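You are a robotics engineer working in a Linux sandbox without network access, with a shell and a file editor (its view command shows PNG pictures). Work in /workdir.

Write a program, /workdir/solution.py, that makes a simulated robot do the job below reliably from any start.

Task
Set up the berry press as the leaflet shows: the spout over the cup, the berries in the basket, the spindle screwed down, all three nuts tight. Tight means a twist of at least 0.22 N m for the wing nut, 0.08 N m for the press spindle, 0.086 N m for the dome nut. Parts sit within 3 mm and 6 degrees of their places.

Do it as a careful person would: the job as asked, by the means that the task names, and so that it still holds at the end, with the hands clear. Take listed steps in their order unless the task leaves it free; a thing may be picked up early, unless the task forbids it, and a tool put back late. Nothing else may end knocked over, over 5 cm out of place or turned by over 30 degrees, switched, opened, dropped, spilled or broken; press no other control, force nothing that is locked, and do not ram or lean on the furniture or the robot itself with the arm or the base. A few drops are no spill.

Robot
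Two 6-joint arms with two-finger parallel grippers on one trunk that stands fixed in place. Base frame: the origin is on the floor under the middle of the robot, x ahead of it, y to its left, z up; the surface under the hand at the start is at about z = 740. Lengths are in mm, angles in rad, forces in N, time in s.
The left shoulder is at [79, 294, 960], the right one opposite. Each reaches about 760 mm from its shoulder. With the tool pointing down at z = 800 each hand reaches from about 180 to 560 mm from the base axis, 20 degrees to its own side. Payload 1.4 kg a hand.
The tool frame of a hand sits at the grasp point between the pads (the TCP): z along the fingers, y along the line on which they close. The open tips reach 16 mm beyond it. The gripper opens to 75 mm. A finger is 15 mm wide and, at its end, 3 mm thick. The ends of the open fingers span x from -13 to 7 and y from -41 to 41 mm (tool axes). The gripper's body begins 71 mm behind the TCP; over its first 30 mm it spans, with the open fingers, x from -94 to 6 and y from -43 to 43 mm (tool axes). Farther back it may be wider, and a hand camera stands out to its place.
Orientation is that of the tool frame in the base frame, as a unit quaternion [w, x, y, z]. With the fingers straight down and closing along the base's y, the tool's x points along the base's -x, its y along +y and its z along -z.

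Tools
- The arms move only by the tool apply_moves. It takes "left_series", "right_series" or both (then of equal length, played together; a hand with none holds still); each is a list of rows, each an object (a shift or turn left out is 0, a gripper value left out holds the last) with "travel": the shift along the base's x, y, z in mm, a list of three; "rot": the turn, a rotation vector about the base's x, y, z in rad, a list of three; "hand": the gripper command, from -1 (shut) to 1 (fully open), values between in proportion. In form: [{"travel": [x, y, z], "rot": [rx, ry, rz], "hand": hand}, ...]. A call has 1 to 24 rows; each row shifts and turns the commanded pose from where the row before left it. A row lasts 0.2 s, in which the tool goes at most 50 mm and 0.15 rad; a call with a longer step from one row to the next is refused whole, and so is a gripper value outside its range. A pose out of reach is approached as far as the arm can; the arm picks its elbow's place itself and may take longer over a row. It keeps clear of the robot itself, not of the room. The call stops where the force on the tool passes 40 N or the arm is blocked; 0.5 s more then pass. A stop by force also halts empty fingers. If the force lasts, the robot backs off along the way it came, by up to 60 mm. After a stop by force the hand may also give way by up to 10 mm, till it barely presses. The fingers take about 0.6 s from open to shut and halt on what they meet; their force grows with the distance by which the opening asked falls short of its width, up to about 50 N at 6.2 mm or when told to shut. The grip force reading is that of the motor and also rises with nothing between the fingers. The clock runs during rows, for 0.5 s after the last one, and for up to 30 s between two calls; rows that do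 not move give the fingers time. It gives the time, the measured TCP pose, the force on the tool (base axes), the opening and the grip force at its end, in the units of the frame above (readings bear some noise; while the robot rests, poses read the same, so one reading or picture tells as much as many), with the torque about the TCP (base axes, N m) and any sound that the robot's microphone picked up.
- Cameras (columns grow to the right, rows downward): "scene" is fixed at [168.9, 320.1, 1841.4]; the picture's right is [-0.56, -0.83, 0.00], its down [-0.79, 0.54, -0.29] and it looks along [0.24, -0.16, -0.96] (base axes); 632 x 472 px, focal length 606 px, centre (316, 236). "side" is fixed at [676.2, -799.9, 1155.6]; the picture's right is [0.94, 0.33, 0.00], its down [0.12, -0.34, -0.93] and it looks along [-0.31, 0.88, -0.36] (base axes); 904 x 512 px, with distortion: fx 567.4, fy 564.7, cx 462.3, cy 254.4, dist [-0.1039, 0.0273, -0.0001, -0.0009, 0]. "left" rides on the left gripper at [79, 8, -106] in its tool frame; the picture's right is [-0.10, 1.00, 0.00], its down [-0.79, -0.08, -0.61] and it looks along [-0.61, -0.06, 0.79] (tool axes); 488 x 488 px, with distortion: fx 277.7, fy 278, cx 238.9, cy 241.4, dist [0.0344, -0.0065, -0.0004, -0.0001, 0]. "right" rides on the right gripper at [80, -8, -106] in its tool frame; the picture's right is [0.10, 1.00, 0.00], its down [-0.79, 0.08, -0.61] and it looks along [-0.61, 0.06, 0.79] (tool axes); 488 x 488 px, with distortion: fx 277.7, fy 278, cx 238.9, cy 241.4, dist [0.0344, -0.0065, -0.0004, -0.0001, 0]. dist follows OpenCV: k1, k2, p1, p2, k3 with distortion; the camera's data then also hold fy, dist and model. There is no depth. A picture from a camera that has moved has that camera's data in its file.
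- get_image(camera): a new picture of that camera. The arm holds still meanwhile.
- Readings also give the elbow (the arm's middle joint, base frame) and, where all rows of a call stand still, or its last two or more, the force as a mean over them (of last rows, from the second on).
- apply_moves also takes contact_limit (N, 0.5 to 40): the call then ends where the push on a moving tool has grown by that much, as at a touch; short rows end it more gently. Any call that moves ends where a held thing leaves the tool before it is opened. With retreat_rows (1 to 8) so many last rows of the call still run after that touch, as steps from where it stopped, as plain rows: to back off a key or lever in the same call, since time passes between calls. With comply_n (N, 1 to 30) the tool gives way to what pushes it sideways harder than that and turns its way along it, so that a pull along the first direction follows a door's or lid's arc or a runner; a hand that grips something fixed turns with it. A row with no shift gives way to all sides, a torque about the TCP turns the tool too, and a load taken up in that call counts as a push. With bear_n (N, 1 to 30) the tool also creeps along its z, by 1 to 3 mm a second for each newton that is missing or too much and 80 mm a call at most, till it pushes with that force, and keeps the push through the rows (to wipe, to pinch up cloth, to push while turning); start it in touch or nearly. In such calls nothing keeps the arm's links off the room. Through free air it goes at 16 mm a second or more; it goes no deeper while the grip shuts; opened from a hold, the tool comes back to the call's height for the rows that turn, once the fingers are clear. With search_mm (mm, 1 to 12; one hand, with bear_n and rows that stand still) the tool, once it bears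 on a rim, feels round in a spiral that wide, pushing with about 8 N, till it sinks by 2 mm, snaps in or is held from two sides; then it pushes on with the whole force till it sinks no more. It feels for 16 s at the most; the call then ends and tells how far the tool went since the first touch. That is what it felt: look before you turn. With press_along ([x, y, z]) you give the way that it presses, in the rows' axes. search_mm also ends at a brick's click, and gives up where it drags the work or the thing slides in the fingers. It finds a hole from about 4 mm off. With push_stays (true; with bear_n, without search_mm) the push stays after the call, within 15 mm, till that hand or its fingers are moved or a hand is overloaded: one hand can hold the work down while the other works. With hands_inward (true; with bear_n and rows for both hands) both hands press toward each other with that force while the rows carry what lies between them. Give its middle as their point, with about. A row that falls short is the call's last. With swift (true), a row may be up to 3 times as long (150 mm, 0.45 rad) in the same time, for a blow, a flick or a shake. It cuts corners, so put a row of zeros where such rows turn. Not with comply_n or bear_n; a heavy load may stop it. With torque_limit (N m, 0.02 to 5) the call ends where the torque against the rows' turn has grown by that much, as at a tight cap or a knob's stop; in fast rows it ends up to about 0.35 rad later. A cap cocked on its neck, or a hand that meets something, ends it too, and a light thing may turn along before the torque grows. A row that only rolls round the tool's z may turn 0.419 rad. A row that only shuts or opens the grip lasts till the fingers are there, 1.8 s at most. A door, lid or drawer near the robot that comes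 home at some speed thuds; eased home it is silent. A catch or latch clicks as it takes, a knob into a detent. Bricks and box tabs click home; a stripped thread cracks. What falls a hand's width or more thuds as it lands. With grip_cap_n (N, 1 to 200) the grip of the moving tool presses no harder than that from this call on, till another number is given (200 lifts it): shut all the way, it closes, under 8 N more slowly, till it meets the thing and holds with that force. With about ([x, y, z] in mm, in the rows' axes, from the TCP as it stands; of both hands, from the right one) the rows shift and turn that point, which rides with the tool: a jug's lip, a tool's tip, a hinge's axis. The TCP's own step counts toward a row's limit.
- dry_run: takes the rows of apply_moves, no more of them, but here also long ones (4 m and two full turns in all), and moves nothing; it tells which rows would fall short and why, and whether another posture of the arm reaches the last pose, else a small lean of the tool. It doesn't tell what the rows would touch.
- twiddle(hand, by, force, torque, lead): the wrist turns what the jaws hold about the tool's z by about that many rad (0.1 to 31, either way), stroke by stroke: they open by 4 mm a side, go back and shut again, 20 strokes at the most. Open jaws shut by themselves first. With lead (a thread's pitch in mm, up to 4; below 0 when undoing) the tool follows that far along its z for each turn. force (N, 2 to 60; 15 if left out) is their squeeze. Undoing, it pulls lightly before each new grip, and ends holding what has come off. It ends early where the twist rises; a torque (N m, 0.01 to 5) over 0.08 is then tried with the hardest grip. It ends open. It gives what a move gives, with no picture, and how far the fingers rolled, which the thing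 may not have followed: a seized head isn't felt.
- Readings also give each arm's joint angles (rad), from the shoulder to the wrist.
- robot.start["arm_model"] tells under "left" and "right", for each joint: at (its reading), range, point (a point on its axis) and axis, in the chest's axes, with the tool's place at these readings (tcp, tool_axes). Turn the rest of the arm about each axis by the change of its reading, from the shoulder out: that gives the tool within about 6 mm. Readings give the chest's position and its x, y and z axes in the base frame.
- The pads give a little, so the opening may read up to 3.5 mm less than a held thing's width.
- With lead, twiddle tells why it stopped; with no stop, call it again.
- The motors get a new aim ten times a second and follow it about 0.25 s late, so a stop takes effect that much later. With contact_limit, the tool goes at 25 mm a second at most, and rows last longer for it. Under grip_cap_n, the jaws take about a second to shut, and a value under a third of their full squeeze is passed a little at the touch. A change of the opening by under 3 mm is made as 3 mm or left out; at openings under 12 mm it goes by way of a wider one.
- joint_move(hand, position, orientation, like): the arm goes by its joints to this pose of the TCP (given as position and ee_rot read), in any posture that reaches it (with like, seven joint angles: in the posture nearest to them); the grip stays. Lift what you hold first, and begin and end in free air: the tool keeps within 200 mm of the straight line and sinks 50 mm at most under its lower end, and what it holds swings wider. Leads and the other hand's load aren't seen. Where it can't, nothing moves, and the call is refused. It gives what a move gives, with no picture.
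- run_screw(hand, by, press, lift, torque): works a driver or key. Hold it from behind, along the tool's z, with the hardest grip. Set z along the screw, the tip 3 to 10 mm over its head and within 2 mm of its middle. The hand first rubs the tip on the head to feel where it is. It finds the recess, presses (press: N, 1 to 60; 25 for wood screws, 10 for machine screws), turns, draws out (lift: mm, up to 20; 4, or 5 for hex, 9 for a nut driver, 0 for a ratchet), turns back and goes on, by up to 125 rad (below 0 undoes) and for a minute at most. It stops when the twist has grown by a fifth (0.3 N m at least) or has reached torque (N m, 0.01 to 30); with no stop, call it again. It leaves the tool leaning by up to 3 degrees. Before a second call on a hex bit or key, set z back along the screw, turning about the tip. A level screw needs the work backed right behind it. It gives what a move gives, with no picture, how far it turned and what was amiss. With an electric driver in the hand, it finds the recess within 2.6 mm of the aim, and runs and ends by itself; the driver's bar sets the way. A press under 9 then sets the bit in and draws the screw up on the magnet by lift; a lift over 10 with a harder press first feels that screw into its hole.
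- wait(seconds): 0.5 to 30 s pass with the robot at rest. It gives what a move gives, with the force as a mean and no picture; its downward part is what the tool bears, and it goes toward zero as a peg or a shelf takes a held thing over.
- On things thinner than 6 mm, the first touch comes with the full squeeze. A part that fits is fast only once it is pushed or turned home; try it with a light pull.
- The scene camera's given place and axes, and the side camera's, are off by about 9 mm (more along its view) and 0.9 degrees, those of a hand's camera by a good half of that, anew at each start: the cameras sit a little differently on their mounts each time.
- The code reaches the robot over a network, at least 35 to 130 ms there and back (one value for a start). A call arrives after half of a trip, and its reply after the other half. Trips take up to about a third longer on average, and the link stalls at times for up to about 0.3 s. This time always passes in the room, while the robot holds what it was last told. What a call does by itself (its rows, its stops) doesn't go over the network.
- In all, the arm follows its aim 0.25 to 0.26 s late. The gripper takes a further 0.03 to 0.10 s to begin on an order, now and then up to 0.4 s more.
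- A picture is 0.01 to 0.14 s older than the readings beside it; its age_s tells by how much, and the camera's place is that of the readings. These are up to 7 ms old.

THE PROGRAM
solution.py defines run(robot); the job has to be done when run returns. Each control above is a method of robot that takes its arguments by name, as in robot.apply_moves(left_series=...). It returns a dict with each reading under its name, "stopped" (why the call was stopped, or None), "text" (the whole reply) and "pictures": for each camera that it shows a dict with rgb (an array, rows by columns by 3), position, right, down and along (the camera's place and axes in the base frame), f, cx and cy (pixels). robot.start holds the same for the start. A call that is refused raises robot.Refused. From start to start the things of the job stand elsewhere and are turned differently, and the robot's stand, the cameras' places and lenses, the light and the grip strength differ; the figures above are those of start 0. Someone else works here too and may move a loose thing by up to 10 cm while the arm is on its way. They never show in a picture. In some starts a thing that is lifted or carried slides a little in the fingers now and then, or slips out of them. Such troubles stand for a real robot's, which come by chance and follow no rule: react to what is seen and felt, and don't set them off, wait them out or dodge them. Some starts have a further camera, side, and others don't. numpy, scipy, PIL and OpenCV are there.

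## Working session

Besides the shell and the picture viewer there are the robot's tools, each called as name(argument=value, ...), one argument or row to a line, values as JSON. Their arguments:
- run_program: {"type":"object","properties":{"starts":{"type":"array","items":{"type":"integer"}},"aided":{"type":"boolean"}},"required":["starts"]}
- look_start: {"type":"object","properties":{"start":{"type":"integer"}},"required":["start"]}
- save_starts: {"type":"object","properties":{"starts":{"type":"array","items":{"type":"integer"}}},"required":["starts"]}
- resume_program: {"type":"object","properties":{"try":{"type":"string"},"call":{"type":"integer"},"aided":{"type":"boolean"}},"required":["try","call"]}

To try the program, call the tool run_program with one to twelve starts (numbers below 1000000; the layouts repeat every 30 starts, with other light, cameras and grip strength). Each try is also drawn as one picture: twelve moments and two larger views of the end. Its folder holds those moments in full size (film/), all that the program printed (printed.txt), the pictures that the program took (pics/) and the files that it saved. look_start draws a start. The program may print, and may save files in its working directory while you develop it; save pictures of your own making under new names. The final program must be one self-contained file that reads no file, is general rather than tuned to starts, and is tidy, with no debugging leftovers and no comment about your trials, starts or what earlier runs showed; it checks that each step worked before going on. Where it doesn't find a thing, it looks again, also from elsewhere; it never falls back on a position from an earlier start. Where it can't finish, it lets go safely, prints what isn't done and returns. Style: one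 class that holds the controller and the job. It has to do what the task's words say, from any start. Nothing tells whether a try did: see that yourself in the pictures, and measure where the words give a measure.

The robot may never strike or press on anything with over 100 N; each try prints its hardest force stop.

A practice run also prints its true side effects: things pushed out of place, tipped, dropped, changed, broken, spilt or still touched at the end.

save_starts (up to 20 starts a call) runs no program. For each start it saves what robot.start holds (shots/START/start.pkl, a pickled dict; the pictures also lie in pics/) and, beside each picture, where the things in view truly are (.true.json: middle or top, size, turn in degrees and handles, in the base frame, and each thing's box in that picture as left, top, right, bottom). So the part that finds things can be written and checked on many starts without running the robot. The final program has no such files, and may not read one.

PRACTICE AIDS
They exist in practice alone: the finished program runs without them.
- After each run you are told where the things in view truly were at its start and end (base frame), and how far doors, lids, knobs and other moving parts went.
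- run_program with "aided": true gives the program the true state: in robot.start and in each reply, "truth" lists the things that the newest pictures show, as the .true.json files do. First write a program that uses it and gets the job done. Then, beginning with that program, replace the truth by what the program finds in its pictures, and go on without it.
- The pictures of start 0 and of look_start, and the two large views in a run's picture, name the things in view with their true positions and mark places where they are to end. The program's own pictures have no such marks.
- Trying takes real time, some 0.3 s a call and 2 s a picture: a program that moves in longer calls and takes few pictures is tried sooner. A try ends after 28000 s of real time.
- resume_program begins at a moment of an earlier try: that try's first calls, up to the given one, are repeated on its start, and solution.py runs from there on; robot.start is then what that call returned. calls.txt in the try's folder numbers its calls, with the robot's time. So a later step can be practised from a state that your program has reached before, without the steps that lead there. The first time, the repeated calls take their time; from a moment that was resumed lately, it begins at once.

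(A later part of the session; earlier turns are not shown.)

```bash
cd /workdir && cat src/p6_plan.py src/p7_handle.py
```

```text
    # ------------------------------------------------------------ keeping clear

    def clearance(self, balls, but=(), extra=()):
        """How far each ball (x, y, z, r) is from the table, the things on it and the walls that may border it."""
        points, radii = balls[:, :3], balls[:, 3]
        beyond = np.abs(points) - STAND
        stand = norm(np.maximum(beyond, 0), axis=1) + np.minimum(beyond.max(1), 0)
        x, y, z = apply(inv(self.table), points).T
        gaps = np.minimum(np.min([z, stand, TABLE_HALF[0] - x, TABLE_HALF[1] - y, TABLE_HALF[1] + 110 + y], 0) - radii, 60)
        for part, T in [(part, self.pose_of(part)) for part in self.standing(but)] + list(extra):
            near = norm(points - T[:3, 3], axis=1) - radii < part.size + 40
            if near.any():
                local = apply(inv(T), points[near])
                gaps[near] = np.min([gaps[near], *[solid.distance(local) - radii[near] for solid in part.solids]], 0)
        return gaps

    def room(self, arm, path, gap, but=(), load=True):
        """For each reading of a path, how far the arm, its hand and its load are from anything."""
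        hand = hand_balls(gap)
        if arm.load and load:
            cloud = apply(arm.load_pose, arm.load.cloud)
            hand = np.vstack([hand, np.column_stack([cloud, np.ones(len(cloud))])])
        balls = []
        for q in path:
            T, links = arm.chain(q + arm.error(q))
            balls.append(np.vstack([moved_balls(T, hand), links]))
        return self.clearance(np.vstack(balls), but).reshape(len(path), -1).min(1)

    @staticmethod
    def raised(arm, T, z):
        """Readings with the tool at height z above T, leant out or drawn back as far as it takes."""
        T = shifted(T, (z - T[2, 3]) * UP)
        outward, aside, _ = rot_z(arm.bearing(T[:3, 3])).T
        choices = sorted(((lean, back) for lean in range(0, 50, 3) for back in range(0, 200, 15)),
                         key=lambda c: 3 * c[0] + c[1])
        poses = np.array([shifted(turned(T, T[:3, 3], -aside * lean * DEG), -back * outward) for lean, back in choices])
        slack = arm.slack(poses)
        return arm.solve(poses[np.argmax(np.minimum(slack, 0.15))])

    @staticmethod
    def room_wanted(room, way):
        """The room that a path should have after this much way from an end at which it has this room."""
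        return np.minimum(18, min(room, 0.7 * room) - 1 + 0.2 * way)

    def way_up(self, arm, T, gap):
        """The drift to the side, for each mm of height, with which the hand best gets clear of the pose T."""
        heights, options = np.arange(0, 141, 10), []
        for drift in [0, *(0.45 * rot_z(k * PI / 4)[:, 0] for k in range(8))]:
            path = [arm.solve(T), *(self.raised(arm, shifted(T, h * drift), T[2, 3] + h) for h in heights[1:])]
            room = self.room(arm, path, gap)
            options.append(((room - self.room_wanted(room[0], heights))[1:].min(), drift))
            if options[0][0] > 0:
                break
        return max(options, key=lambda option: option[0])[1]

    def route(self, arm, goal, gap):
        """Corner readings of a way to the pose goal (up, across and down again), and whether it is a narrow one."""
        start = arm.tool()
        hang = 16 if arm.load is None else max(16, *(start[2, 3] - apply(start @ arm.load_pose, arm.load.cloud)[:, 2]))
        low, top = TABLE + 85 + hang, max(start[2, 3], goal[2, 3])
        near = norm(offset(goal, start)[:3]) < 70
        heights = [*np.arange(max(low, top), max(top + 90, TABLE + 250 + hang), 20), *np.arange(low - 15, top, -15)]
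        ends, best = [(T, self.way_up(arm, T, gap)) for T in (start, goal)], (-15, None)
        for z in [0] * bool(near) + heights:
            up, down = ([self.raised(arm, shifted(T, min(h - T[2, 3], 140) * drift), h) for h in np.arange(z, T[2, 3] + 8, -30)]
                        for T, drift in ends)
            corners = np.array([arm.q, *up[::-1], *down, arm.solve(goal)])
            path, way = self.resample(arm, corners, 10, 0.1)
            room = self.room(arm, path, gap)
            spare = (room - np.minimum(self.room_wanted(room[0], way), self.room_wanted(room[-1], way[-1] - way))).min()
            if spare >= 0:
                return corners, False
            best = max(best, (spare, corners), key=lambda item: item[0])
        if best[1] is None:
            raise Trouble("no clear way for the %s arm" % arm.name)
        return best[1], True

    @staticmethod
    def resample(arm, corners, mm, rad, ease=False):
        """Readings along the corners, at most so far apart, and the way in mm to each."""
        points = np.array([arm.forward(q)[:3, 3] for q in corners])
        turns = np.abs(np.diff(corners, axis=0)) * (2.2, 2.2, 2, 1.3, 1.3, 1)
        marks = np.append(0, np.cumsum(np.maximum(norm(np.diff(points, axis=0), axis=1) / mm, turns.max(1) / rad) + 1e-6))
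        n = int(marks[-1]) + 1
        ticks = np.arange(n + 1.0)
        if ease:
            ticks = np.unique(np.clip([0.35, *np.arange(1, n - 0.9), n - 0.9, n - 0.4, n - 0.12, n], 0.35, n))
        ticks *= marks[-1] / n
        return np.stack([np.interp(ticks, marks, joint) for joint in corners.T], 1), ticks * mm

    def travel(self, arm, goal, gap=None):
        """Takes the tool to the pose goal on a clear way, and sets the opening once it is under way."""
        for _ in range(3):
            corners, narrow = self.route(arm, goal, max(gap or 0, arm.gap))
            path = list(self.resample(arm, corners, *((18, 0.15) if narrow else (42, 0.3)), ease=True)[0])
            gaps = [None if i < min(2, len(path) - 1) else gap for i in range(len(path))]
            stopped = self.send(arm, self.commands(arm, path), gaps, swift=True)
            if stopped and stopped != SHORT:
                raise Trouble("the %s arm was stopped: %s" % (arm.name, stopped))
            there = norm(offset(arm.tool(), goal) * (1, 1, 1, 200, 200, 200)) < 22
            if not there:
                dbg("   fell short", show(offset(arm.tool(), goal)), arm.q)
                arm.command = arm.forward(arm.q)
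            if arm.calls > 5 or not there:
                self.resync(arm)
            if there:
                return
        raise Trouble("the %s arm fell short" % arm.name)

    def home(self, arm):
        """Where a hand waits: high, drawn in, and as far to its side as the walls allow."""
        for heading in np.arange(50, 0, -12) * DEG * arm.side:
            T = pose(aim(heading, 5 * DEG), arm.base + rot_z(heading) @ (215, 0, 35))
            if self.room(arm, [arm.solve(T)], 75).min() > 35:
                break
        return T

    def park(self, arm):
        if norm(offset(arm.tool(), self.home(arm))[:3]) > 30:
            self.travel(arm, self.home(arm))

    def make_way(self, arm):
        """Parks the other arm."""
        self.park(self.right if arm is self.left else self.left)

    # ------------------------------------------------------------ choosing holds

    @staticmethod
    def hold_costs(arm, grip, poses, rise):
        """The cost of each hold (grasp, turn) on a part at these poses; infinite where it is out of reach."""
        tools = np.asarray(poses)[..., None, None, :, :] @ grip.grasps
        slack = np.minimum(arm.slack(tools), arm.slack(shifted(tools, rise * UP)))
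        lowest = (tools[..., 2, :3] @ BODY[:, :3].T + tools[..., 2, 3:] - BODY[:, 3]).min(-1)
        lean = np.arctan2(-tools[..., 2, 0], -tools[..., 2, 2])
        able = (slack > 0.03) & (np.abs(tools[..., 2, 1]) < 0.15) & (lowest > TABLE + 1.5) & (np.abs(lean) < 72 * DEG)
        cost = ((lean - 8 * DEG) / (30 * DEG)) ** 2 + 0.15 / np.maximum(slack, 0.03) + 0.1 * arm.solve(tools)[..., 5] ** 2
        return np.where(able, cost + grip.strains[:, None] + arm.wariness(tools), np.inf)

    def clear_hold(self, arm, part, T, grasps, costs, rise, gap):
        """The cheapest of the grasps that touches nothing else, as (cost, tool pose), or None."""
        best = None
        for turn in np.argsort(costs):
            if not np.isfinite(costs[turn]) or best and costs[turn] > best[0]:
                break
            tool = T @ grasps[turn]
            balls = np.vstack([moved_balls(tool, hand_balls(gap)), arm.chain(arm.inverse(tool))[1]])
            balls = np.vstack([balls + (0, 0, z, 0) for z in np.linspace(0, rise, int(rise / 25) + 2)])
            high = balls[:, 2] - balls[:, 3] > tool[2, 3] - 4
            gaps = self.clearance(balls, [part])
            if gaps.min() > -1.5 and gaps[high].min() > 3:
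                option = costs[turn] + 12 / min(gaps[high].min(), 24), tool
                best = option if best is None or option[0] < best[0] else best
        return best

    def clear_holds(self, arm, part, grip, poses, rise, gap, turn=0):
        """For each grasp its least cost at any of the poses, and the (part's pose, tool's pose) of that.

        The arm has to be able to give the part this turn, too.
        """
        costs = self.hold_costs(arm, grip, poses, rise)
        if turn:
            costs = np.maximum(costs, self.hold_costs(arm, grip, poses @ pose(rot_z(turn)), rise))
        least, holds = np.full(len(grip.grasps), np.inf), {}
        for k, grasps in enumerate(grip.grasps):
            for i in np.argsort(costs[:, k].min(1)):
                if costs[i, k].min() < least[k]:
                    option = self.clear_hold(arm, part, poses[i], grasps, costs[i, k], rise, gap)
                    if option and option[0] < least[k]:
                        least[k], holds[k] = option[0], (poses[i], option[1])
        return least, holds

    def can_take(self, part):
        """Whether any hand can get at a part as it lies."""
        return any(self.clear_holds(arm, part, grip, [self.pose_of(part)], part.lift(grip), grip.open)[1]
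                   for grip in part.grips for arm in self.arms)

    def free_spots(self, part, keep_out=()):
        """Poses at which a part may be put down on the table, and a cost for each."""
        grid = np.array([(x, y) for x in range(200, 640, 30) for y in range(-480, 481, 30)], float)
        taken = [other.footprint(self.pose_of(other)) for other in self.standing([part])] + list(keep_out)
        here, poses, costs = self.pose_of(part)[:2, 3], [], []
        for yaw in np.arange(0, 2 * PI / part.yaws - 1e-6, 30 * DEG):
            rim = part.footprint(pose(rot_z(yaw)) @ part.rest)
            points = grid[:, None] + np.vstack([rim, rim.mean(0)])
            free = np.min([outside(outline, points).min(1) for outline in taken], 0)
            for i in np.flatnonzero((free > 18) & (outside(self.area, points).max(1) < -5)):
                poses.append(flat(*grid[i], yaw) @ part.rest)
                costs.append(60 / min(free[i], 70) + norm(grid[i] - here) / 400)
        some = np.argsort(costs)[::len(costs) * part.grip.grasps[..., 0, 0].size // 150000 + 1]
        return np.array(poses)[some], np.array(costs)[some]

    def plan_carry(self, part, ends, keep_out=()):
        """The first leg of the cheapest way to an end, by way of the table where need be.

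        ends gives for each arm the cost and the hold of each grasp at the end of the way.
        """
        here = self.pose_of(part)

        def takes_with(grip):
            return {arm: self.clear_holds(arm, part, grip, [here], part.lift(grip), grip.open) for arm in self.arms}

        def spot_costs_with(grip):
            return np.array([self.hold_costs(arm, grip, spots, part.lift(grip)) for arm in self.arms])

        takes = takes_with(part.grip)
        legs = [Leg(takes[arm][0][k] + ends[arm][0][k], arm, part.grip, inv(here) @ takes[arm][1][k][1], *ends[arm][1][k], True)
                for arm in self.arms for k in takes[arm][1] if k in ends[arm][1]]
        if min([leg.cost for leg in legs], default=np.inf) > RELAY_COST:
            spots, spot_costs = self.free_spots(part, keep_out)
            costs = spot_costs_with(part.grip)
            onward = np.array([ends[arm][0] for arm in self.arms])[:, None]
            for _ in range(3):
                rest = (costs.min(3) + onward).min((0, 2)) + spot_costs + RELAY_COST
                onward = np.minimum(onward, (costs.min(3) + rest[:, None]).min(1, keepdims=True))
            for grip in part.grips:
                if grip is not part.grip:
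                    if any(leg.grip is part.grip for leg in legs):
                        break
                    takes, costs = takes_with(grip), spot_costs_with(grip)
                totals = np.array([takes[arm][0] for arm in self.arms])[:, None] + costs.min(3) + rest[:, None]
                for i, spot, k in zip(*np.unravel_index(np.argsort(totals, None)[:150], totals.shape)):
                    arm = self.arms[i]
                    option = np.isfinite(totals[i, spot, k]) and self.clear_hold(
                        arm, part, spots[spot], grip.grasps[k], costs[i, spot, k], part.lift(grip), grip.open)
                    if option:
                        legs.append(Leg(totals[i, spot, k], arm, grip, inv(here) @ takes[arm][1][k][1], spots[spot], option[1], False))
                        break
        if not legs:
            raise Trouble("no hand can carry the " + part.name)
        return min(legs, key=lambda leg: leg.cost)

    # ------------------------------------------------------------ taking and putting down

    def take(self, arm, part, grip, grasp):
        """Takes a part; grasp is the tool's pose in its frame. Returns False if it lies too unlike what was planned for."""
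        lift, planned = part.lift(grip) * UP, self.pose_of(part)
        self.make_way(arm)
        for _ in range(3):
            self.travel(arm, shifted(self.pose_of(part) @ grasp, lift), grip.open)
            T = self.pinpoint(arm, part)
            if T is None:
                part.trust = 0
                raise Trouble("the %s is not where it was" % part.name)
            if norm(offset(T, planned) * (1, 1, 0, 0, 0, 100)) > 20 or arm.slack(T @ grasp) < 0:
                return False
            miss = offset(shifted(T @ grasp, lift), arm.tool())
            if norm(miss[:2]) < 12 and norm(miss[3:]) < 0.2:
                break
        ray = unit(T[:3, 3] - (arm.tool() @ arm.mount)[:3, 3])
        lead = self.straight(arm, arm.tool(), shifted(T @ grasp, 0.6 * lift), 15)
        lead += [arm.solve(shifted(T @ grasp, h * UP)) for h in np.arange(0.6 * lift[2] - 8, 14, -8)]
        if grip.grounded and part.seat is None:
            self.peck(arm, T @ grasp, 8, lead)
            error = self.depth_error(ray, arm.tool()[2, 3] - (T @ grasp)[2, 3], 3)
            T = shifted(T, error)
            dbg("   touch", error)
            if norm(offset(arm.tool(), T @ grasp)[:2]) > 2:
                self.peck(arm, T @ grasp)
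        else:
            self.land(arm, T @ grasp, lead, 2.5)
        self.pick_up(arm, part, grip, T, grasp)
        return True

    def pick_up(self, arm, part, grip, T, grasp):
        """Shuts the fingers on a part at the pose T, and lifts it."""
        dbg("   at grasp", show(offset(arm.tool(), T @ grasp)))
        self.fingers(arm, 0, grip.squeeze)
        dbg("   gap", arm.gap, show(offset(arm.tool(), T @ grasp)), self.force(arm))
        if not grip.fits(arm.gap):
            raise Trouble("the fingers missed the " + part.name)
        held = inv(arm.tool()) @ T
        arm.load, arm.grip, part.spot, part.seat = part, grip, None, None
        arm.load_pose = arm.load_guess = shifted(held, (0, -(held @ grasp)[1, 3], 0))
        self.rise(arm, 0.5 * part.lift(grip))

    def feel_load(self, arm, view):
        """Finds from a picture how the load sits between the fingers, in which it may have slid."""
        part, tool = arm.load, arm.tool()
        across = unit(tool[:3, 1] * (1, 1, 0))
        axes = np.transpose([np.cross(across, UP), across, UP])
        guess, turn = tool @ arm.load_guess, 0.02 if part.turns < 24 else 0.001
        T, share = self.refit(view, part, guess, (2, 0.7, 0.6 if arm.grip.grounded else 1.2), 0.02, turn, axes)
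        poses = [turned(guess, tool[:3, 3], angle * tool[:3, 1]) for angle in np.arange(-24, 25, 3) * DEG * (part.kind != "berries")]
        found = view.search(part.solids, poses, disc_of_shifts(12, 1.2) @ axes[:, [0, 2, 1]].T, self.screens(view, part, guess))
        slid, slid_share = self.refit(view, part, found[0][1], (1.5, 0.7, 1.5), 0.04, turn, axes) if found else (T, 0)
        if slid_share > max(1.2 * share, part.enough) + 0.07:
            dbg("   SLID", show(offset(slid, guess)))
            arm.load_pose = arm.load_guess = inv(tool) @ slid
        elif share > part.enough:
            arm.load_pose = inv(tool) @ T

    def let_go(self, arm, spare, rise):
        """Opens the fingers and lifts the hand off. Returns the pose at which the part was left."""
        T = self.pose_of(arm.load)
        self.fingers(arm, min(arm.grip.width + spare, 75))
        if arm.gap < arm.grip.width + 4:
            raise Trouble("the fingers do not let go of the " + arm.load.name)
        arm.load = None
        self.rise(arm, rise)
        return T

    def put_down(self, arm, T, tool):
        """Sets the load on the table at the pose T, with the tool at about this pose."""
        part = arm.load
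        self.travel(arm, shifted(tool, 18 * UP))
        self.feel_load(arm, self.look(arm))
        spot = *(T @ inv(part.rest))[:2, 3], yaw_of(self.pose_of(part) @ inv(part.rest))
        goal = flat(*spot) @ part.rest @ inv(arm.load_pose)
        self.slide(arm, shifted(goal, -5 * UP), 6)
        dbg("   put", show(offset(arm.tool(), goal)), self.force(arm))
        left = self.let_go(arm, arm.grip.spare, part.lift(arm.grip)) @ inv(part.rest)
        part.spot = np.array([*left[:2, 3], yaw_of(left)])
        self.unsettle(part, 5, 0.1)

    def set_down(self, arm):
        """Puts the load on the best free spot that the hand can reach as it holds it."""
        part, grip = arm.load, copy(arm.grip)
        grip.grasps, grip.strains = (part.alike @ inv(arm.load_pose))[None], np.zeros(1)
        spots, spot_costs = self.free_spots(part)
        costs = self.hold_costs(arm, grip, spots, part.lift(grip))[:, 0]
        for i in np.argsort(costs.min(1) + spot_costs)[:150]:
            option = self.clear_hold(arm, part, spots[i], grip.grasps[0], costs[i], part.lift(grip), grip.open)
            if option:
                return self.put_down(arm, spots[i], option[1])
        raise Trouble("there is no place to put the %s down" % part.name)

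    def set_aside(self, part, keep_out):
        """Moves a part to a free spot outside these outlines."""
        leg = self.plan_carry(part, {arm: (np.zeros(len(part.grip.grasps)), {}) for arm in self.arms}, keep_out)
        dbg("ASIDE", part.name, leg.arm.name, leg.place[:3, 3])
        if self.take(leg.arm, part, leg.grip, leg.grasp):
            self.put_down(leg.arm, leg.place, leg.tool)

    # ------------------------------------------------------------ fitting

    def seat_for(self, part):
        """Where in the frame a part is to end."""
        return pose(p=np.add(part.step.place, self.parts[part.step.on].seat[:3, 3] if part.step.on else 0))

    def end_holds(self, part):
        """For each arm, the costs and the holds with which it can let go of a part at its place."""
        step = part.step
        yaws = np.arange(0, PI, 15 * DEG) if part.kind == "wing" else [0]
        poses = [self.pose_of(self.frame) @ self.seat_for(part) @ pose(rot_z(yaw), step.release * UP) for yaw in yaws]
        return {arm: self.clear_holds(arm, part, part.grip, poses, step.entry - step.release + 15, part.grip.width + 9,
                                      -CATCH * (part.kind in THREADS)) for arm in self.arms}

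    def fetch(self, part):
        """Takes a part, by way of the table where need be. Returns the arm, and the part's turn in the frame."""
        for _ in range(9):
            _, arm, grip, grasp, T, tool, last = self.plan_carry(part, self.end_holds(part))
            dbg("PLAN", part.name, arm.name, "last" if last else T[:3, 3], "lean %.0f %.0f" % tuple(np.arctan2(-t[2, 0], -t[2, 2]) / DEG for t in (self.pose_of(part) @ grasp, tool)), arm.solve(tool), self.robot.t)
            arm.tried.append(self.pose_of(part) @ grasp)
            taken = self.take(arm, part, grip, grasp)
            arm.tried.pop()
            if taken:
                arm.tried.append(tool)
                if last:
                    return arm, yaw_of(inv(self.pose_of(self.frame)) @ tool @ inv(grasp))
                self.put_down(arm, T, tool)
                arm.tried.pop()
        raise Trouble("the %s could not be brought to the frame" % part.name)

    def visit_press(self, arm, goal, gap=None):
        """Takes the tool to the pose goal by the frame, and makes sure that the frame is there."""
        goal = inv(self.pose_of(self.frame)) @ goal
        self.make_way(arm)
        self.travel(arm, self.pose_of(self.frame) @ goal, gap)
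        if self.sight(arm, self.look(arm), self.frame) is None:
            self.find_again([self.frame])
            self.make_way(arm)
            self.travel(arm, self.pose_of(self.frame) @ goal, gap)

    def look_at_press(self, arm, name=None):
        """Finds the frame in a new picture, and the named part on it. Returns the view and the frame's pose."""
        view = self.look(arm)
        frame = self.sight(arm, view, self.frame)
        frame = self.pose_of(self.frame) if frame is None else frame
        if name:
            part = self.parts[name]
            T, share = self.refit(view, part, frame @ part.seat, (1.2, 1.2, 0.5), 0.005, 0.01 if part.turns < 24 else 0.001)
            if share > 0.3:
                part.seat[:2, 3] = (inv(frame) @ T)[:2, 3]
        return view, frame

    def aim_at_seat(self, arm, yaw):
        """From a new picture, the tool's pose that has the load on its seat with this turn."""
        view, frame = self.look_at_press(arm, arm.load.step.on)
        self.feel_load(arm, view)
        return frame @ self.seat_for(arm.load) @ pose(rot_z(yaw)) @ inv(arm.load_pose)

    def line_up(self, arm, yaw):
        """Hovers with the load over what takes it. Returns the tool's pose for the seat."""
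        height = arm.load.step.entry + 11
        tool = self.pose_of(self.frame) @ self.seat_for(arm.load) @ pose(rot_z(yaw)) @ inv(arm.load_pose)
        self.visit_press(arm, shifted(tool, height * UP))
        for _ in range(3):
            tool = self.aim_at_seat(arm, yaw)
            miss = offset(shifted(tool, height * UP), arm.tool())
            dbg("   line up", show(miss))
            if norm(miss[:2]) < 4 and norm(miss[3:]) < 0.035 and abs(miss[2]) < 6:
                break
            self.follow(arm, [arm.solve(shifted(tool, (height + h) * UP)) for h in (7, 4, 1.5, 0)])
        return tool

    def peck(self, arm, rim, depth=5, lead=()):
        """Comes straight down from a little above the pose rim, and bears lightly on what is there."""
        now = arm.tool()
        if now[2, 3] < rim[2, 3] + 6:
            self.follow(arm, [arm.solve(shifted(now, h * UP)) for h in np.arange(rim[2, 3] - now[2, 3] + 9, 0, -6)[::-1]])
            self.resync(arm)
            lead = self.straight(arm, arm.tool(), shifted(rim, 12 * UP), 15)
        self.follow(arm, [*lead, *(arm.solve(shifted(rim, h * UP)) for h in (11, 7, 4, 1.5, -0.5, -0.6 * depth, -depth))])

    @staticmethod
    def depth_error(ray, height, doubt):
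        """How far off a thing is that was felt this much higher than seen, given the doubt about its depth along ray."""
        height, spread = np.clip(height, -7, 7), doubt ** 2 * ray[2] * ray
        return np.append(spread[:2] * height / (spread[2] + 0.7), height)

    def wiggle(self, arm, radius):
        """Presses the load down lightly while it circles and rocks a little."""
        T, centre, path = arm.tool(), self.pose_of(arm.load)[:3, 3], []
        for k in range(1, 18):
            u = min(k / 8, (17 - k) / 3, 1) * rot_z(k * 2 * PI / 6.5)[:, 0]
            path.append(arm.solve(shifted(turned(T, centre, 1.5 * DEG * u), radius * u)))
        self.follow(arm, path, force=-3 * UP)

    def sink(self, arm, z):
        """Lowers the load till the tool is at this height or goes no farther."""
        for _ in range(4):
            before = arm.tool()[2, 3]
            if before < z + 0.5:
                break
            self.slide(arm, shifted(arm.tool(), (z - before - 3) * UP), 6)
            if arm.tool()[2, 3] > z + 0.5:
                self.wiggle(arm, 1.5)
            dbg("   sink", arm.tool()[2, 3] - z, self.force(arm))
            if arm.tool()[2, 3] > before - 1:
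                break

    def work_in(self, arm, yaw):
        """Feels the load into what takes it, and turns it onto its thread if it has one."""
        part, step = arm.load, arm.load.step
        tool = self.line_up(arm, yaw)
        ray = unit(self.pose_of(part)[:3, 3] - (arm.tool() @ arm.mount)[:3, 3])
        ahead = unit(ray * (1, 1, 0))
        margin = min((step.entry - step.release) / 2, 2 * step.play)
        for a, b in SEARCH:
            self.peck(arm, shifted(tool, step.entry * UP + a * ahead + b * np.cross(UP, ahead)))
            x = offset(arm.tool(), tool)
            if step.entry > step.release:
                self.wiggle(arm, 3)
            dbg("   work in", a, b, show(x)[:3], show(offset(arm.tool(), tool)), "entry", step.entry, self.force(arm))
            if arm.tool()[2, 3] < tool[2, 3] + step.entry - margin:
                self.sink(arm, tool[2, 3] + step.release)
            tool = self.aim_at_seat(arm, yaw)
            miss = offset(arm.tool(), tool)
            dbg("   seen", show(miss))
            if part.kind in THREADS:
                if norm(miss[:2]) < 3 and self.catch_thread(arm):
                    return
            elif miss[2] < step.release + margin and norm(miss[:2]) < step.play + 1:
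                return
            if miss[2] > step.entry - 3:
                tool = shifted(tool, self.depth_error(ray, miss[2] - step.entry, 2 if part.size < 30 else 1))
        raise Trouble("the %s does not go in" % part.name)

    def inspect(self, part, arm=None):
        """Looks at a part on the frame, first from where this arm is. Returns how far it lies from its seat.

        That is a shift, a lean and a turn. A part that isn't seen from any side counts as lost.
        """
        spread = (0.5, 0.5, 3) if part.kind in THREADS else (1.5, 1.5, 2)
        marks, eyes = apply(self.pose_of(part), part.cloud[::9]), []
        for k in range(4):
            if k or not arm:
                arm = self.go_look(marks, np.ones(len(marks)), eyes)[0]
            view, frame = self.look_at_press(arm)
            T, share = self.refit(view, part, frame @ part.seat, spread, 0.015, 0.03 if part.turns < 24 else 0.001)
            spout = view.spout_turns(part, T, 0.02, self.screens(view, part, T)) if part.kind == "pan" else [(1,)]
            if share > part.enough and spout and spout[0][0] > SPOUT:
                seat = inv(frame) @ T
                part.seat = pose(rot_z(yaw_of(seat)), seat[:3, 3])
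                turn = wrap(yaw_of(seat), 2 * PI / part.turns) * (part.turns < 24 and part.kind not in THREADS)
                dbg("   SEAT", part.name, show(np.r_[offset(seat, self.seat_for(part))[:3], lean_of(seat), 0, turn]))
                return np.append(offset(seat, self.seat_for(part))[:3], (lean_of(seat), turn))
        self.lose(part)
        raise Trouble("the %s is not seen in its place" % part.name)
```

```bash
cd /workdir && cat src/p8_screw.py src/p9_drag.py src/pb_job.py
```

```text
    # ------------------------------------------------------------ screwing

    @staticmethod
    def arc(arm, T, centre, start, end, step=0.14):
        """Readings that turn the pose T about the upright through centre, from one angle to another."""
        angles = np.linspace(start, end, int(abs(end - start) / step) + 2)[1:]
        return [arm.solve(turned(T, centre, angle * UP)) for angle in angles]

    def swing(self, arm, part, T, centre):
        """The longest run of angles, as (low, high), through which the hand at T can turn about centre."""
        angles = np.arange(-120, 121, 5) * DEG + wrap(arm.bearing(centre) - yaw_of(T) - PI)
        tools = np.array([turned(T, centre, a * UP) for a in angles])
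        able = np.minimum(arm.slack(tools), arm.slack(shifted(tools, 10 * UP))) > 0.035
        if able.any():
            able[able] = self.room(arm, arm.solve(tools[able]), part.grip.width + 20, [part], False) > 0
        runs = [run for run in np.split(np.arange(len(able)), np.flatnonzero(np.diff(able)) + 1) if able[run[0]]]
        return tuple(angles[max(runs, key=len)[[0, -1]]]) if runs else (0, 0)

    def room_to_catch(self, arm, yaw):
        """The turn nearest to yaw from which the hand can screw its load on a little."""
        T = self.pose_of(self.frame) @ self.seat_for(arm.load) @ pose(rot_z(yaw), arm.load.step.release * UP)
        low, high = self.swing(arm, arm.load, T @ inv(arm.load_pose), T[:3, 3])
        return yaw + np.clip(0, low + CATCH, high)

    def stays_put(self, arm):
        """Whether the load stays where it is under a light pull."""
        before = arm.q
        self.follow(arm, [before] * 3, force=7 * UP)
        rise = arm.tool()[2, 3] - arm.tool(before)[2, 3]
        dbg("   pull", rise)
        if rise < 5:
            self.follow(arm, [before] * 3)
        return rise < 5

    def catch_thread(self, arm):
        """Turns the load on a little. Returns whether it has taken on its thread."""
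        self.follow(arm, self.arc(arm, arm.tool(), self.pose_of(arm.load)[:3, 3], 0, -CATCH, 0.1), force=-2.5 * UP)
        return self.stays_put(arm)

    def screwing_hold(self, part):
        """The arm and the hold that turn a part farthest in a stroke, and the angles of that stroke."""
        options, T = [], self.pose_of(part)
        for arm, lean in product(self.arms, np.array([15, 10, 20, 5, 26, 33]) * DEG):
            tool = T @ pinch(THREADS[part.kind].grip * UP, 0, lean, 3)
            low, high = self.swing(arm, part, tool, T[:3, 3])
            options.append((min(high - low, 205 * DEG) - abs(lean - 15 * DEG), arm, tool, low, high))
        return max(options, key=lambda option: option[0])[1:]

    def stroke(self, arm, thread, hold, centre, start, end, push):
        """Turns the gripped part from one angle toward another. Returns the angle reached, and whether it's tight.

        The twist that the robot reads holds its joints' friction too, so it has to be well above the one asked for.
        """
        angle, firm = start, 0
        while angle > end + 0.03:
            path = self.arc(arm, hold, centre, angle, end, 0.2)
            stopped = self.send(arm, self.commands(arm, path, -push * UP), torque_limit=0.07 + 0.5 * thread.tight, swift=True)
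            angle = angle + wrap(yaw_of(arm.tool()) - yaw_of(hold) - angle + PI / 2) - PI / 2 if stopped else end
            dbg("   stroke %.0f %.0f" % (angle / DEG, end / DEG), self.twist(arm), stopped and stopped[:70], arm.tool()[2, 3] - hold[2, 3])
            if not stopped and self.twist(arm) < 0.17:
                break
            for step in range(16):
                self.follow(arm, self.arc(arm, hold, centre, angle, angle - 0.05, 0.03), force=-push * UP)
                angle -= 0.05
                dbg("      step", self.twist(arm))
                firm += self.twist(arm) > 1.3 * thread.tight + 0.13
                if firm > 3 or self.twist(arm) > thread.tight + 0.4:
                    return angle, True
                if not firm and (angle < end - 0.1 or step > 1 and self.twist(arm) < 0.13):
                    break
        return angle, False

    def screw_down(self, part):
        """Turns a part that has taken on its thread, stroke by stroke, till it is tight on its seat."""
        thread, seat = THREADS[part.kind], self.seat_for(part)
        arm, hold, low, high = self.screwing_hold(part)
        dbg("SCREW", part.name, arm.name, "lean %.0f" % (lean_of(hold) / DEG - 180), low / DEG, high / DEG)
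        if part.kind == "wing":
            low = (low + high - PI) / 2
        first = part.seat
        grasp = inv(self.pose_of(part)) @ hold
        yaw, angle = 0.0, None
        for stroke in range(int((first[2, 3] - seat[2, 3] + 5) / thread.pitch * 2 * PI / np.clip(high - low, 1, PI)) + 4):
            start = min(low + 0.15 + (yaw - low - 0.15) % PI, high) if part.kind == "wing" else high
            if angle is None:
                T = self.pose_of(self.frame) @ pose(first[:3, :3], part.seat[:3, 3])
                self.visit_press(arm, shifted(turned(T @ grasp, T[:3, 3], start * UP), 25 * UP), thread.open)
                frame = self.look_at_press(arm)[1]
            T = frame @ pose(first[:3, :3], part.seat[:3, 3])
            hold, centre = T @ grasp, T[:3, 3]
            if angle is not None:
                self.follow(arm, self.arc(arm, shifted(hold, 4 * UP), centre, angle, start, 0.35), swift=True)
            self.land(arm, turned(hold, centre, start * UP), tolerance=2.5)
            self.fingers(arm, 0)
            dbg("   regrip", arm.gap, self.robot.t)
            if not part.grip.fits(arm.gap):
                raise Trouble("the fingers missed the " + part.name)
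            angle, tight = self.stroke(arm, thread, hold, centre, start, low, 2 * (stroke < 2))
            yaw = angle
            z = max(part.seat[2, 3] - (start - angle) / (2 * PI) * thread.pitch, seat[2, 3])
            part.seat = pose(first[:3, :3] @ rot_z(yaw), (*seat[:2, 3], z))
            self.fingers(arm, thread.open)
            if arm.calls > 8:
                self.resync(arm)
            if tight:
                self.rise(arm, 35)
                dbg("   count", z - seat[2, 3])
                if min(z - seat[2, 3], self.inspect(part, arm)[2]) < 2:
                    part.seat = pose(first[:3, :3] @ rot_z(yaw), seat[:3, 3])
                    return
                angle = None
        self.rise(arm, 35)
        part.caught = self.inspect(part, arm)[2] < part.step.release - 2
        raise Trouble("the %s does not get tight" % part.name)

    # ------------------------------------------------------------ moving the frame

    @staticmethod
    def beam_points(spots):
        """The posts and the press axis of a frame at each of these spots, as complex numbers."""
        return (spots[..., :2] @ (1, 1j))[..., None] + np.exp(1j * spots[..., 2:]) * (-POST_X, 0, POST_X)

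    def overreach(self, spots):
        """How far a frame at each of these spots stands beyond where the hands can screw on it."""
        distances = np.min([np.abs(self.beam_points(spots) - complex(*arm.base[:2])) for arm in self.arms], 0)
        return (distances - (437, 475, 437)).max(-1)

    def crowding(self, part, spots):
        """How much too near a frame at each of these spots stands to a part, or to the nearer arm's way there."""
        here = complex(*part.spot[:2])
        base = min((complex(*arm.base[:2]) for arm in self.arms), key=lambda base: abs(here - base))
        points = (self.beam_points(spots) - here) * abs(base - here) / (base - here)
        aside = np.abs(points - np.clip(points.real, 0, max(abs(base - here) - 330, 0)))
        return np.maximum(135 - np.abs(points), 75 - aside).max(-1)

    @staticmethod
    def towed(spot, post, heading, length):
        """The spots of a frame whose post at this x is drawn so far this way: it follows like a trailer."""
        hitch = np.array([post, 15.0])
        bend = wrap(spot[2] + np.arctan2(hitch[1], hitch[0]) - heading)
        yaw = spot[2] - bend + 2 * np.arctan(np.tan(bend / 2) * np.exp(-length / 170))
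        x = spot[0] + post * (np.cos(spot[2]) - np.cos(yaw)) + length * np.cos(heading)
        y = spot[1] + post * (np.sin(spot[2]) - np.sin(yaw)) + length * np.sin(heading)
        return np.where(np.abs(bend)[..., None] < 115 * DEG, np.stack([x, y, yaw], -1), np.nan)

    @staticmethod
    def post_hold(arm, point):
        return pinch(np.array([point[0], point[1], TABLE + 108]), arm.bearing(point), 40 * DEG, 9)

    def plan_pulls(self, measure):
        """The cheapest series of pulls that makes a measure of the frame's spot negative, and the parts in its way."""
        loose = [part for part in self.standing([self.frame]) if part.seat is None]
        outlines = [part.footprint(self.pose_of(part)) for part in loose]
        rims, firsts = np.vstack(outlines) @ (1, 1j), np.cumsum([0, *map(len, outlines[:-1])])
        prices = np.array([3 if self.can_take(part) else 1e3 for part in loose])
        plate, feet = np.array(BASE_PLATE), np.array([80, -80, 40j, -55j])
        headings, lengths = np.meshgrid(np.arange(0, 2 * PI, 12 * DEG), np.arange(0, 261, 20.0), indexing="ij")
        beam, best = [(0.0, self.frame.spot, np.zeros(len(loose), bool), [])], (np.inf,)
        for _ in range(3):
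            options = []
            for (cost, spot, cleared, pulls), post in product(beam, (-POST_X, POST_X)):
                spots = self.towed(spot, post, headings, lengths)
                middle, turn = spots[..., :2] @ (1, 1j), np.exp(1j * spots[..., 2])
                gaps = np.minimum.reduceat(outside(plate, planar((rims - middle[..., None]) * turn[..., None].conj())), firsts, -1)
                struck = cleared | np.logical_or.accumulate(gaps < np.minimum(gaps[:, :1] - 2, 8 + lengths[..., None] / 10), 1)
                brink = outside(self.area, planar(middle[..., None] + turn[..., None] * feet)).max(-1)
                rear = (middle[..., None] + turn[..., None] * (plate @ (1, 1j))).real.min(-1) - STAND[0]
                able = (brink < np.maximum(brink[:, :1], -2)) & (rear > np.minimum(rear[:, :1] - 1, 45))
                able[:, 0] = True
                shortfall = measure(spots)
                costs = cost + 1.5 + lengths / 80 + (struck & ~cleared) @ prices
                for arm in self.arms:
                    way = np.abs(middle + turn * post - complex(*arm.base[:2]))
                    within = np.logical_and.accumulate(able & (way > 260) & (way < 615), 1) & (lengths > 30)
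                    hopes = np.where(within, costs + np.maximum(shortfall + 25, 0) / 12, np.inf)
                    for i, k in enumerate(hopes.argmin(1)):
                        pull = Pull(arm, post, headings[i, k], lengths[i, k], spots[i, :k + 1])
                        options.append((hopes[i, k], shortfall[i, k], costs[i, k], spots[i, k], struck[i, k], pulls + [pull]))
            beam = []
            for hope, shortfall, *state in sorted(options, key=lambda option: option[0]):
                if hope > 500 or len(beam) == 25:
                    break
                if self.can_pull(state[3][-1]):
                    beam.append(state)
                    if shortfall < -8 and hope < best[0]:
                        best = hope, state[3], [part for part, hit in zip(loose, state[2]) if hit]
        if len(best) == 1:
            raise Trouble("there is no way to draw the frame")
        spot, self.frame.spot = self.frame.spot, best[1][-1].spots[-1]
        blocked = [part for part, price in zip(loose, prices) if price < 10 and not self.can_take(part)]
        self.frame.spot = spot
        return best[1], best[2] + blocked

    def can_pull(self, pull):
        """Whether the hand and the arm have room at both ends of a pull."""
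        for spot in pull.spots[[0, -1]]:
            frame = flat(*spot)
            tool = self.post_hold(pull.arm, apply(frame, (pull.post, 0, 0)))
            seated = [part for part in self.standing() if part.seat is not None]
            extra = [(self.frame, frame)] + [(part, frame @ part.seat) for part in seated]
            balls = np.vstack([moved_balls(tool, hand_balls(40)), pull.arm.chain(pull.arm.solve(tool))[1]])
            if pull.arm.slack(tool) < 0.05 or self.clearance(balls, [self.frame, *seated], extra).min() < 4:
                return False
        return True

    def draw(self, pull):
        """Takes the frame by a post, eases its weight and draws it along."""
        arm, way, length = pull.arm, rot_z(pull.heading)[:, 0], min(pull.length, 140)
        self.visit_press(arm, shifted(self.post_hold(arm, apply(self.pose_of(self.frame), (pull.post, 0, 0))), 50 * UP), 44)
        post = apply(self.look_at_press(arm)[1], (pull.post, 0, 0))
        start = self.post_hold(arm, post)
        self.land(arm, start, self.straight(arm, arm.tool(), shifted(start, 14 * UP), 15), 4)
        self.fingers(arm, 0)
        force, done = 10 * UP, 0.0
        while 9 < arm.gap < 18 and done < length - 6 and norm(force[:2]) < 24:
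            goal = self.post_hold(arm, post + min(done + 15, length + 4) * way)
            self.lean_on(arm, arm.solve(goal), force)
            miss = offset(goal, arm.tool())[:3] * (1, 1, 0)
            force = force + 0.12 * miss + 0.18 * (miss @ way) * way
            done = offset(self.post_hold(arm, post + done * way), arm.tool())[:3] @ -way + done
            dbg("   draw %.0f" % done, force, miss, self.force(arm))
        for _ in range(2):
            self.lean_on(arm, arm.q, 0)
        self.fingers(arm, 44)
        self.frame.spot = self.towed(self.frame.spot, pull.post, pull.heading, done)
        self.unsettle(self.frame, 12, 0.15)
        self.rise(arm, 50)
        self.look_at_press(arm)
        if done < 15:
            raise Trouble("the frame does not follow")

    def lean_on(self, arm, q, force):
        """Eases the commands over to those that hold the readings q with this force."""
        stopped = self.send(arm, np.linspace(arm.inverse(arm.command), q + arm.push(q, force), 4)[1:])
        if stopped:
            raise Trouble("the %s arm was stopped: %s" % (arm.name, stopped))

    def move_frame(self, measure):
        """Draws the frame till a measure of its spot is negative, after setting aside what lies in its way."""
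        for _ in range(16):
            if measure(self.frame.spot) < 0:
                return
            pulls, in_way = self.plan_pulls(measure)
            dbg("PULLS", self.frame.spot, [(p.arm.name, p.post, round(p.heading / DEG), p.length) for p in pulls], [p.name for p in in_way])
            if in_way:
                rim = self.frame.footprint(pose()) * 1.3 @ (1, 1j)
                self.set_aside(in_way[0], [planar(pull.spots[:, :2] @ [[1], [1j]] + np.exp(1j * pull.spots[:, 2:]) * rim).reshape(-1, 2)
                                           for pull in pulls])
            else:
                self.draw(pulls[0])
        raise Trouble("the frame does not get where it is needed")

    # ------------------------------------------------------------ the steps

    def arrange(self, part):
        """Moves the frame if a part's step needs it. The yoke covers the posts, so its step is the last chance."""
        last = part.name == "yoke"
        for each in self.standing() if last else [part]:
            if each.grips and each.seat is None and not self.can_take(each):
                self.move_frame(partial(self.crowding, each))
        if last or min(costs.min() for costs, _ in self.end_holds(part).values()) > 3.4:
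            self.move_frame(self.overreach)

    def insert(self, part):
        """Brings a part to its place in the frame, and leaves it there; one with a thread has then taken on it."""
        if self.parts["yoke"].seat is None:
            self.arrange(part)
        arm, yaw = self.fetch(part)
        self.work_in(arm, self.room_to_catch(arm, yaw) if part.kind in THREADS else yaw)
        self.leave(arm, part.step.release if part.kind in THREADS else 0)
        return arm

    def leave(self, arm, height):
        """Lets go of the load, which is to stay this high over its seat."""
        part = arm.load
        yaw = yaw_of(inv(self.pose_of(self.frame)) @ self.pose_of(part))
        part.seat, part.caught = self.seat_for(part) @ pose(rot_z(yaw), height * UP), part.kind in THREADS
        self.let_go(arm, 14 if part.caught else 9, 40)

    def mount(self, part):
        """Does the leaflet's step for one part, and checks it."""
        for thing in (self.frame, part):
            if thing.trust < FOUND:
                raise Trouble("the %s is not found" % thing.name)
        arm = None if part.caught else self.insert(part)
        if part.caught:
            self.screw_down(part)
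        elif part.kind != "berries":
            miss = self.inspect(part, arm)
            if norm(miss[:2]) > part.step.play + 1.2 or miss[2] > 2.5 or np.abs(miss[3:]).max() > 4 * DEG:
                raise Trouble("the %s does not sit right" % part.name)
            part.seat[2, 3] = self.seat_for(part)[2, 3]

    def free_hand(self, arm):
        """After trouble, gets a hand clear of the work, and puts down what it still holds."""
        arm.command = arm.forward(arm.q)
        self.resync(arm)
        part = arm.load
        if part:
            self.fingers(arm, 0, arm.grip.squeeze)
            if arm.gap < 0.35 * arm.grip.width:
                self.lose(part)
        if not arm.load:
            self.fingers(arm, min(arm.gap + 16, 75))
            return self.rise(arm, 30)
        miss = (inv(self.pose_of(self.frame) @ self.seat_for(part)) @ self.pose_of(part))[:3, 3]
        if norm(miss[:2]) < 15 and miss[2] < part.step.entry + 5:
            if self.stays_put(arm):
                return self.leave(arm, miss[2])
            self.rise(arm, part.step.entry + 10 - miss[2])
        self.set_down(arm)

    def persist(self, step, *parts):
        """Tries a step again after trouble, with the hands freed and whatever is lost sought anew."""
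        for arm in self.arms:
            arm.tried = []
        for attempt in range(TRIES):
            try:
                if attempt:
                    for arm in self.arms:
                        self.free_hand(arm)
                    lost = [part for part in self.parts.values() if part.trust < FOUND and part.name != "leaflet"]
                    if lost and parts:
                        self.find_again(lost)
                return step(*parts)
            except (Trouble, self.robot.Refused) as trouble:
                print("Trouble:", trouble)
        raise Trouble("%d tries failed" % TRIES)

    def withdraw(self):
        """Leaves both hands empty and clear of the work."""
        for arm in self.arms:
            if arm.load:
                self.free_hand(arm)
        for arm in self.arms:
            self.park(arm)

    def work(self):
        to_do = list(STEPS)
        try:
            self.persist(self.survey)
            while to_do:
                self.persist(self.mount, self.parts[to_do[0]])
                dbg("DONE", to_do[0], self)
                del to_do[0]
            print("The press is set up.")
        except Trouble as trouble:
            print("Not done: %s (%s)." % (", ".join(to_do), trouble))
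        try:
            self.persist(self.withdraw)
        except Trouble:
            print("The hands could not be withdrawn.")


def run(robot):
    BerryPress(robot).work()
```

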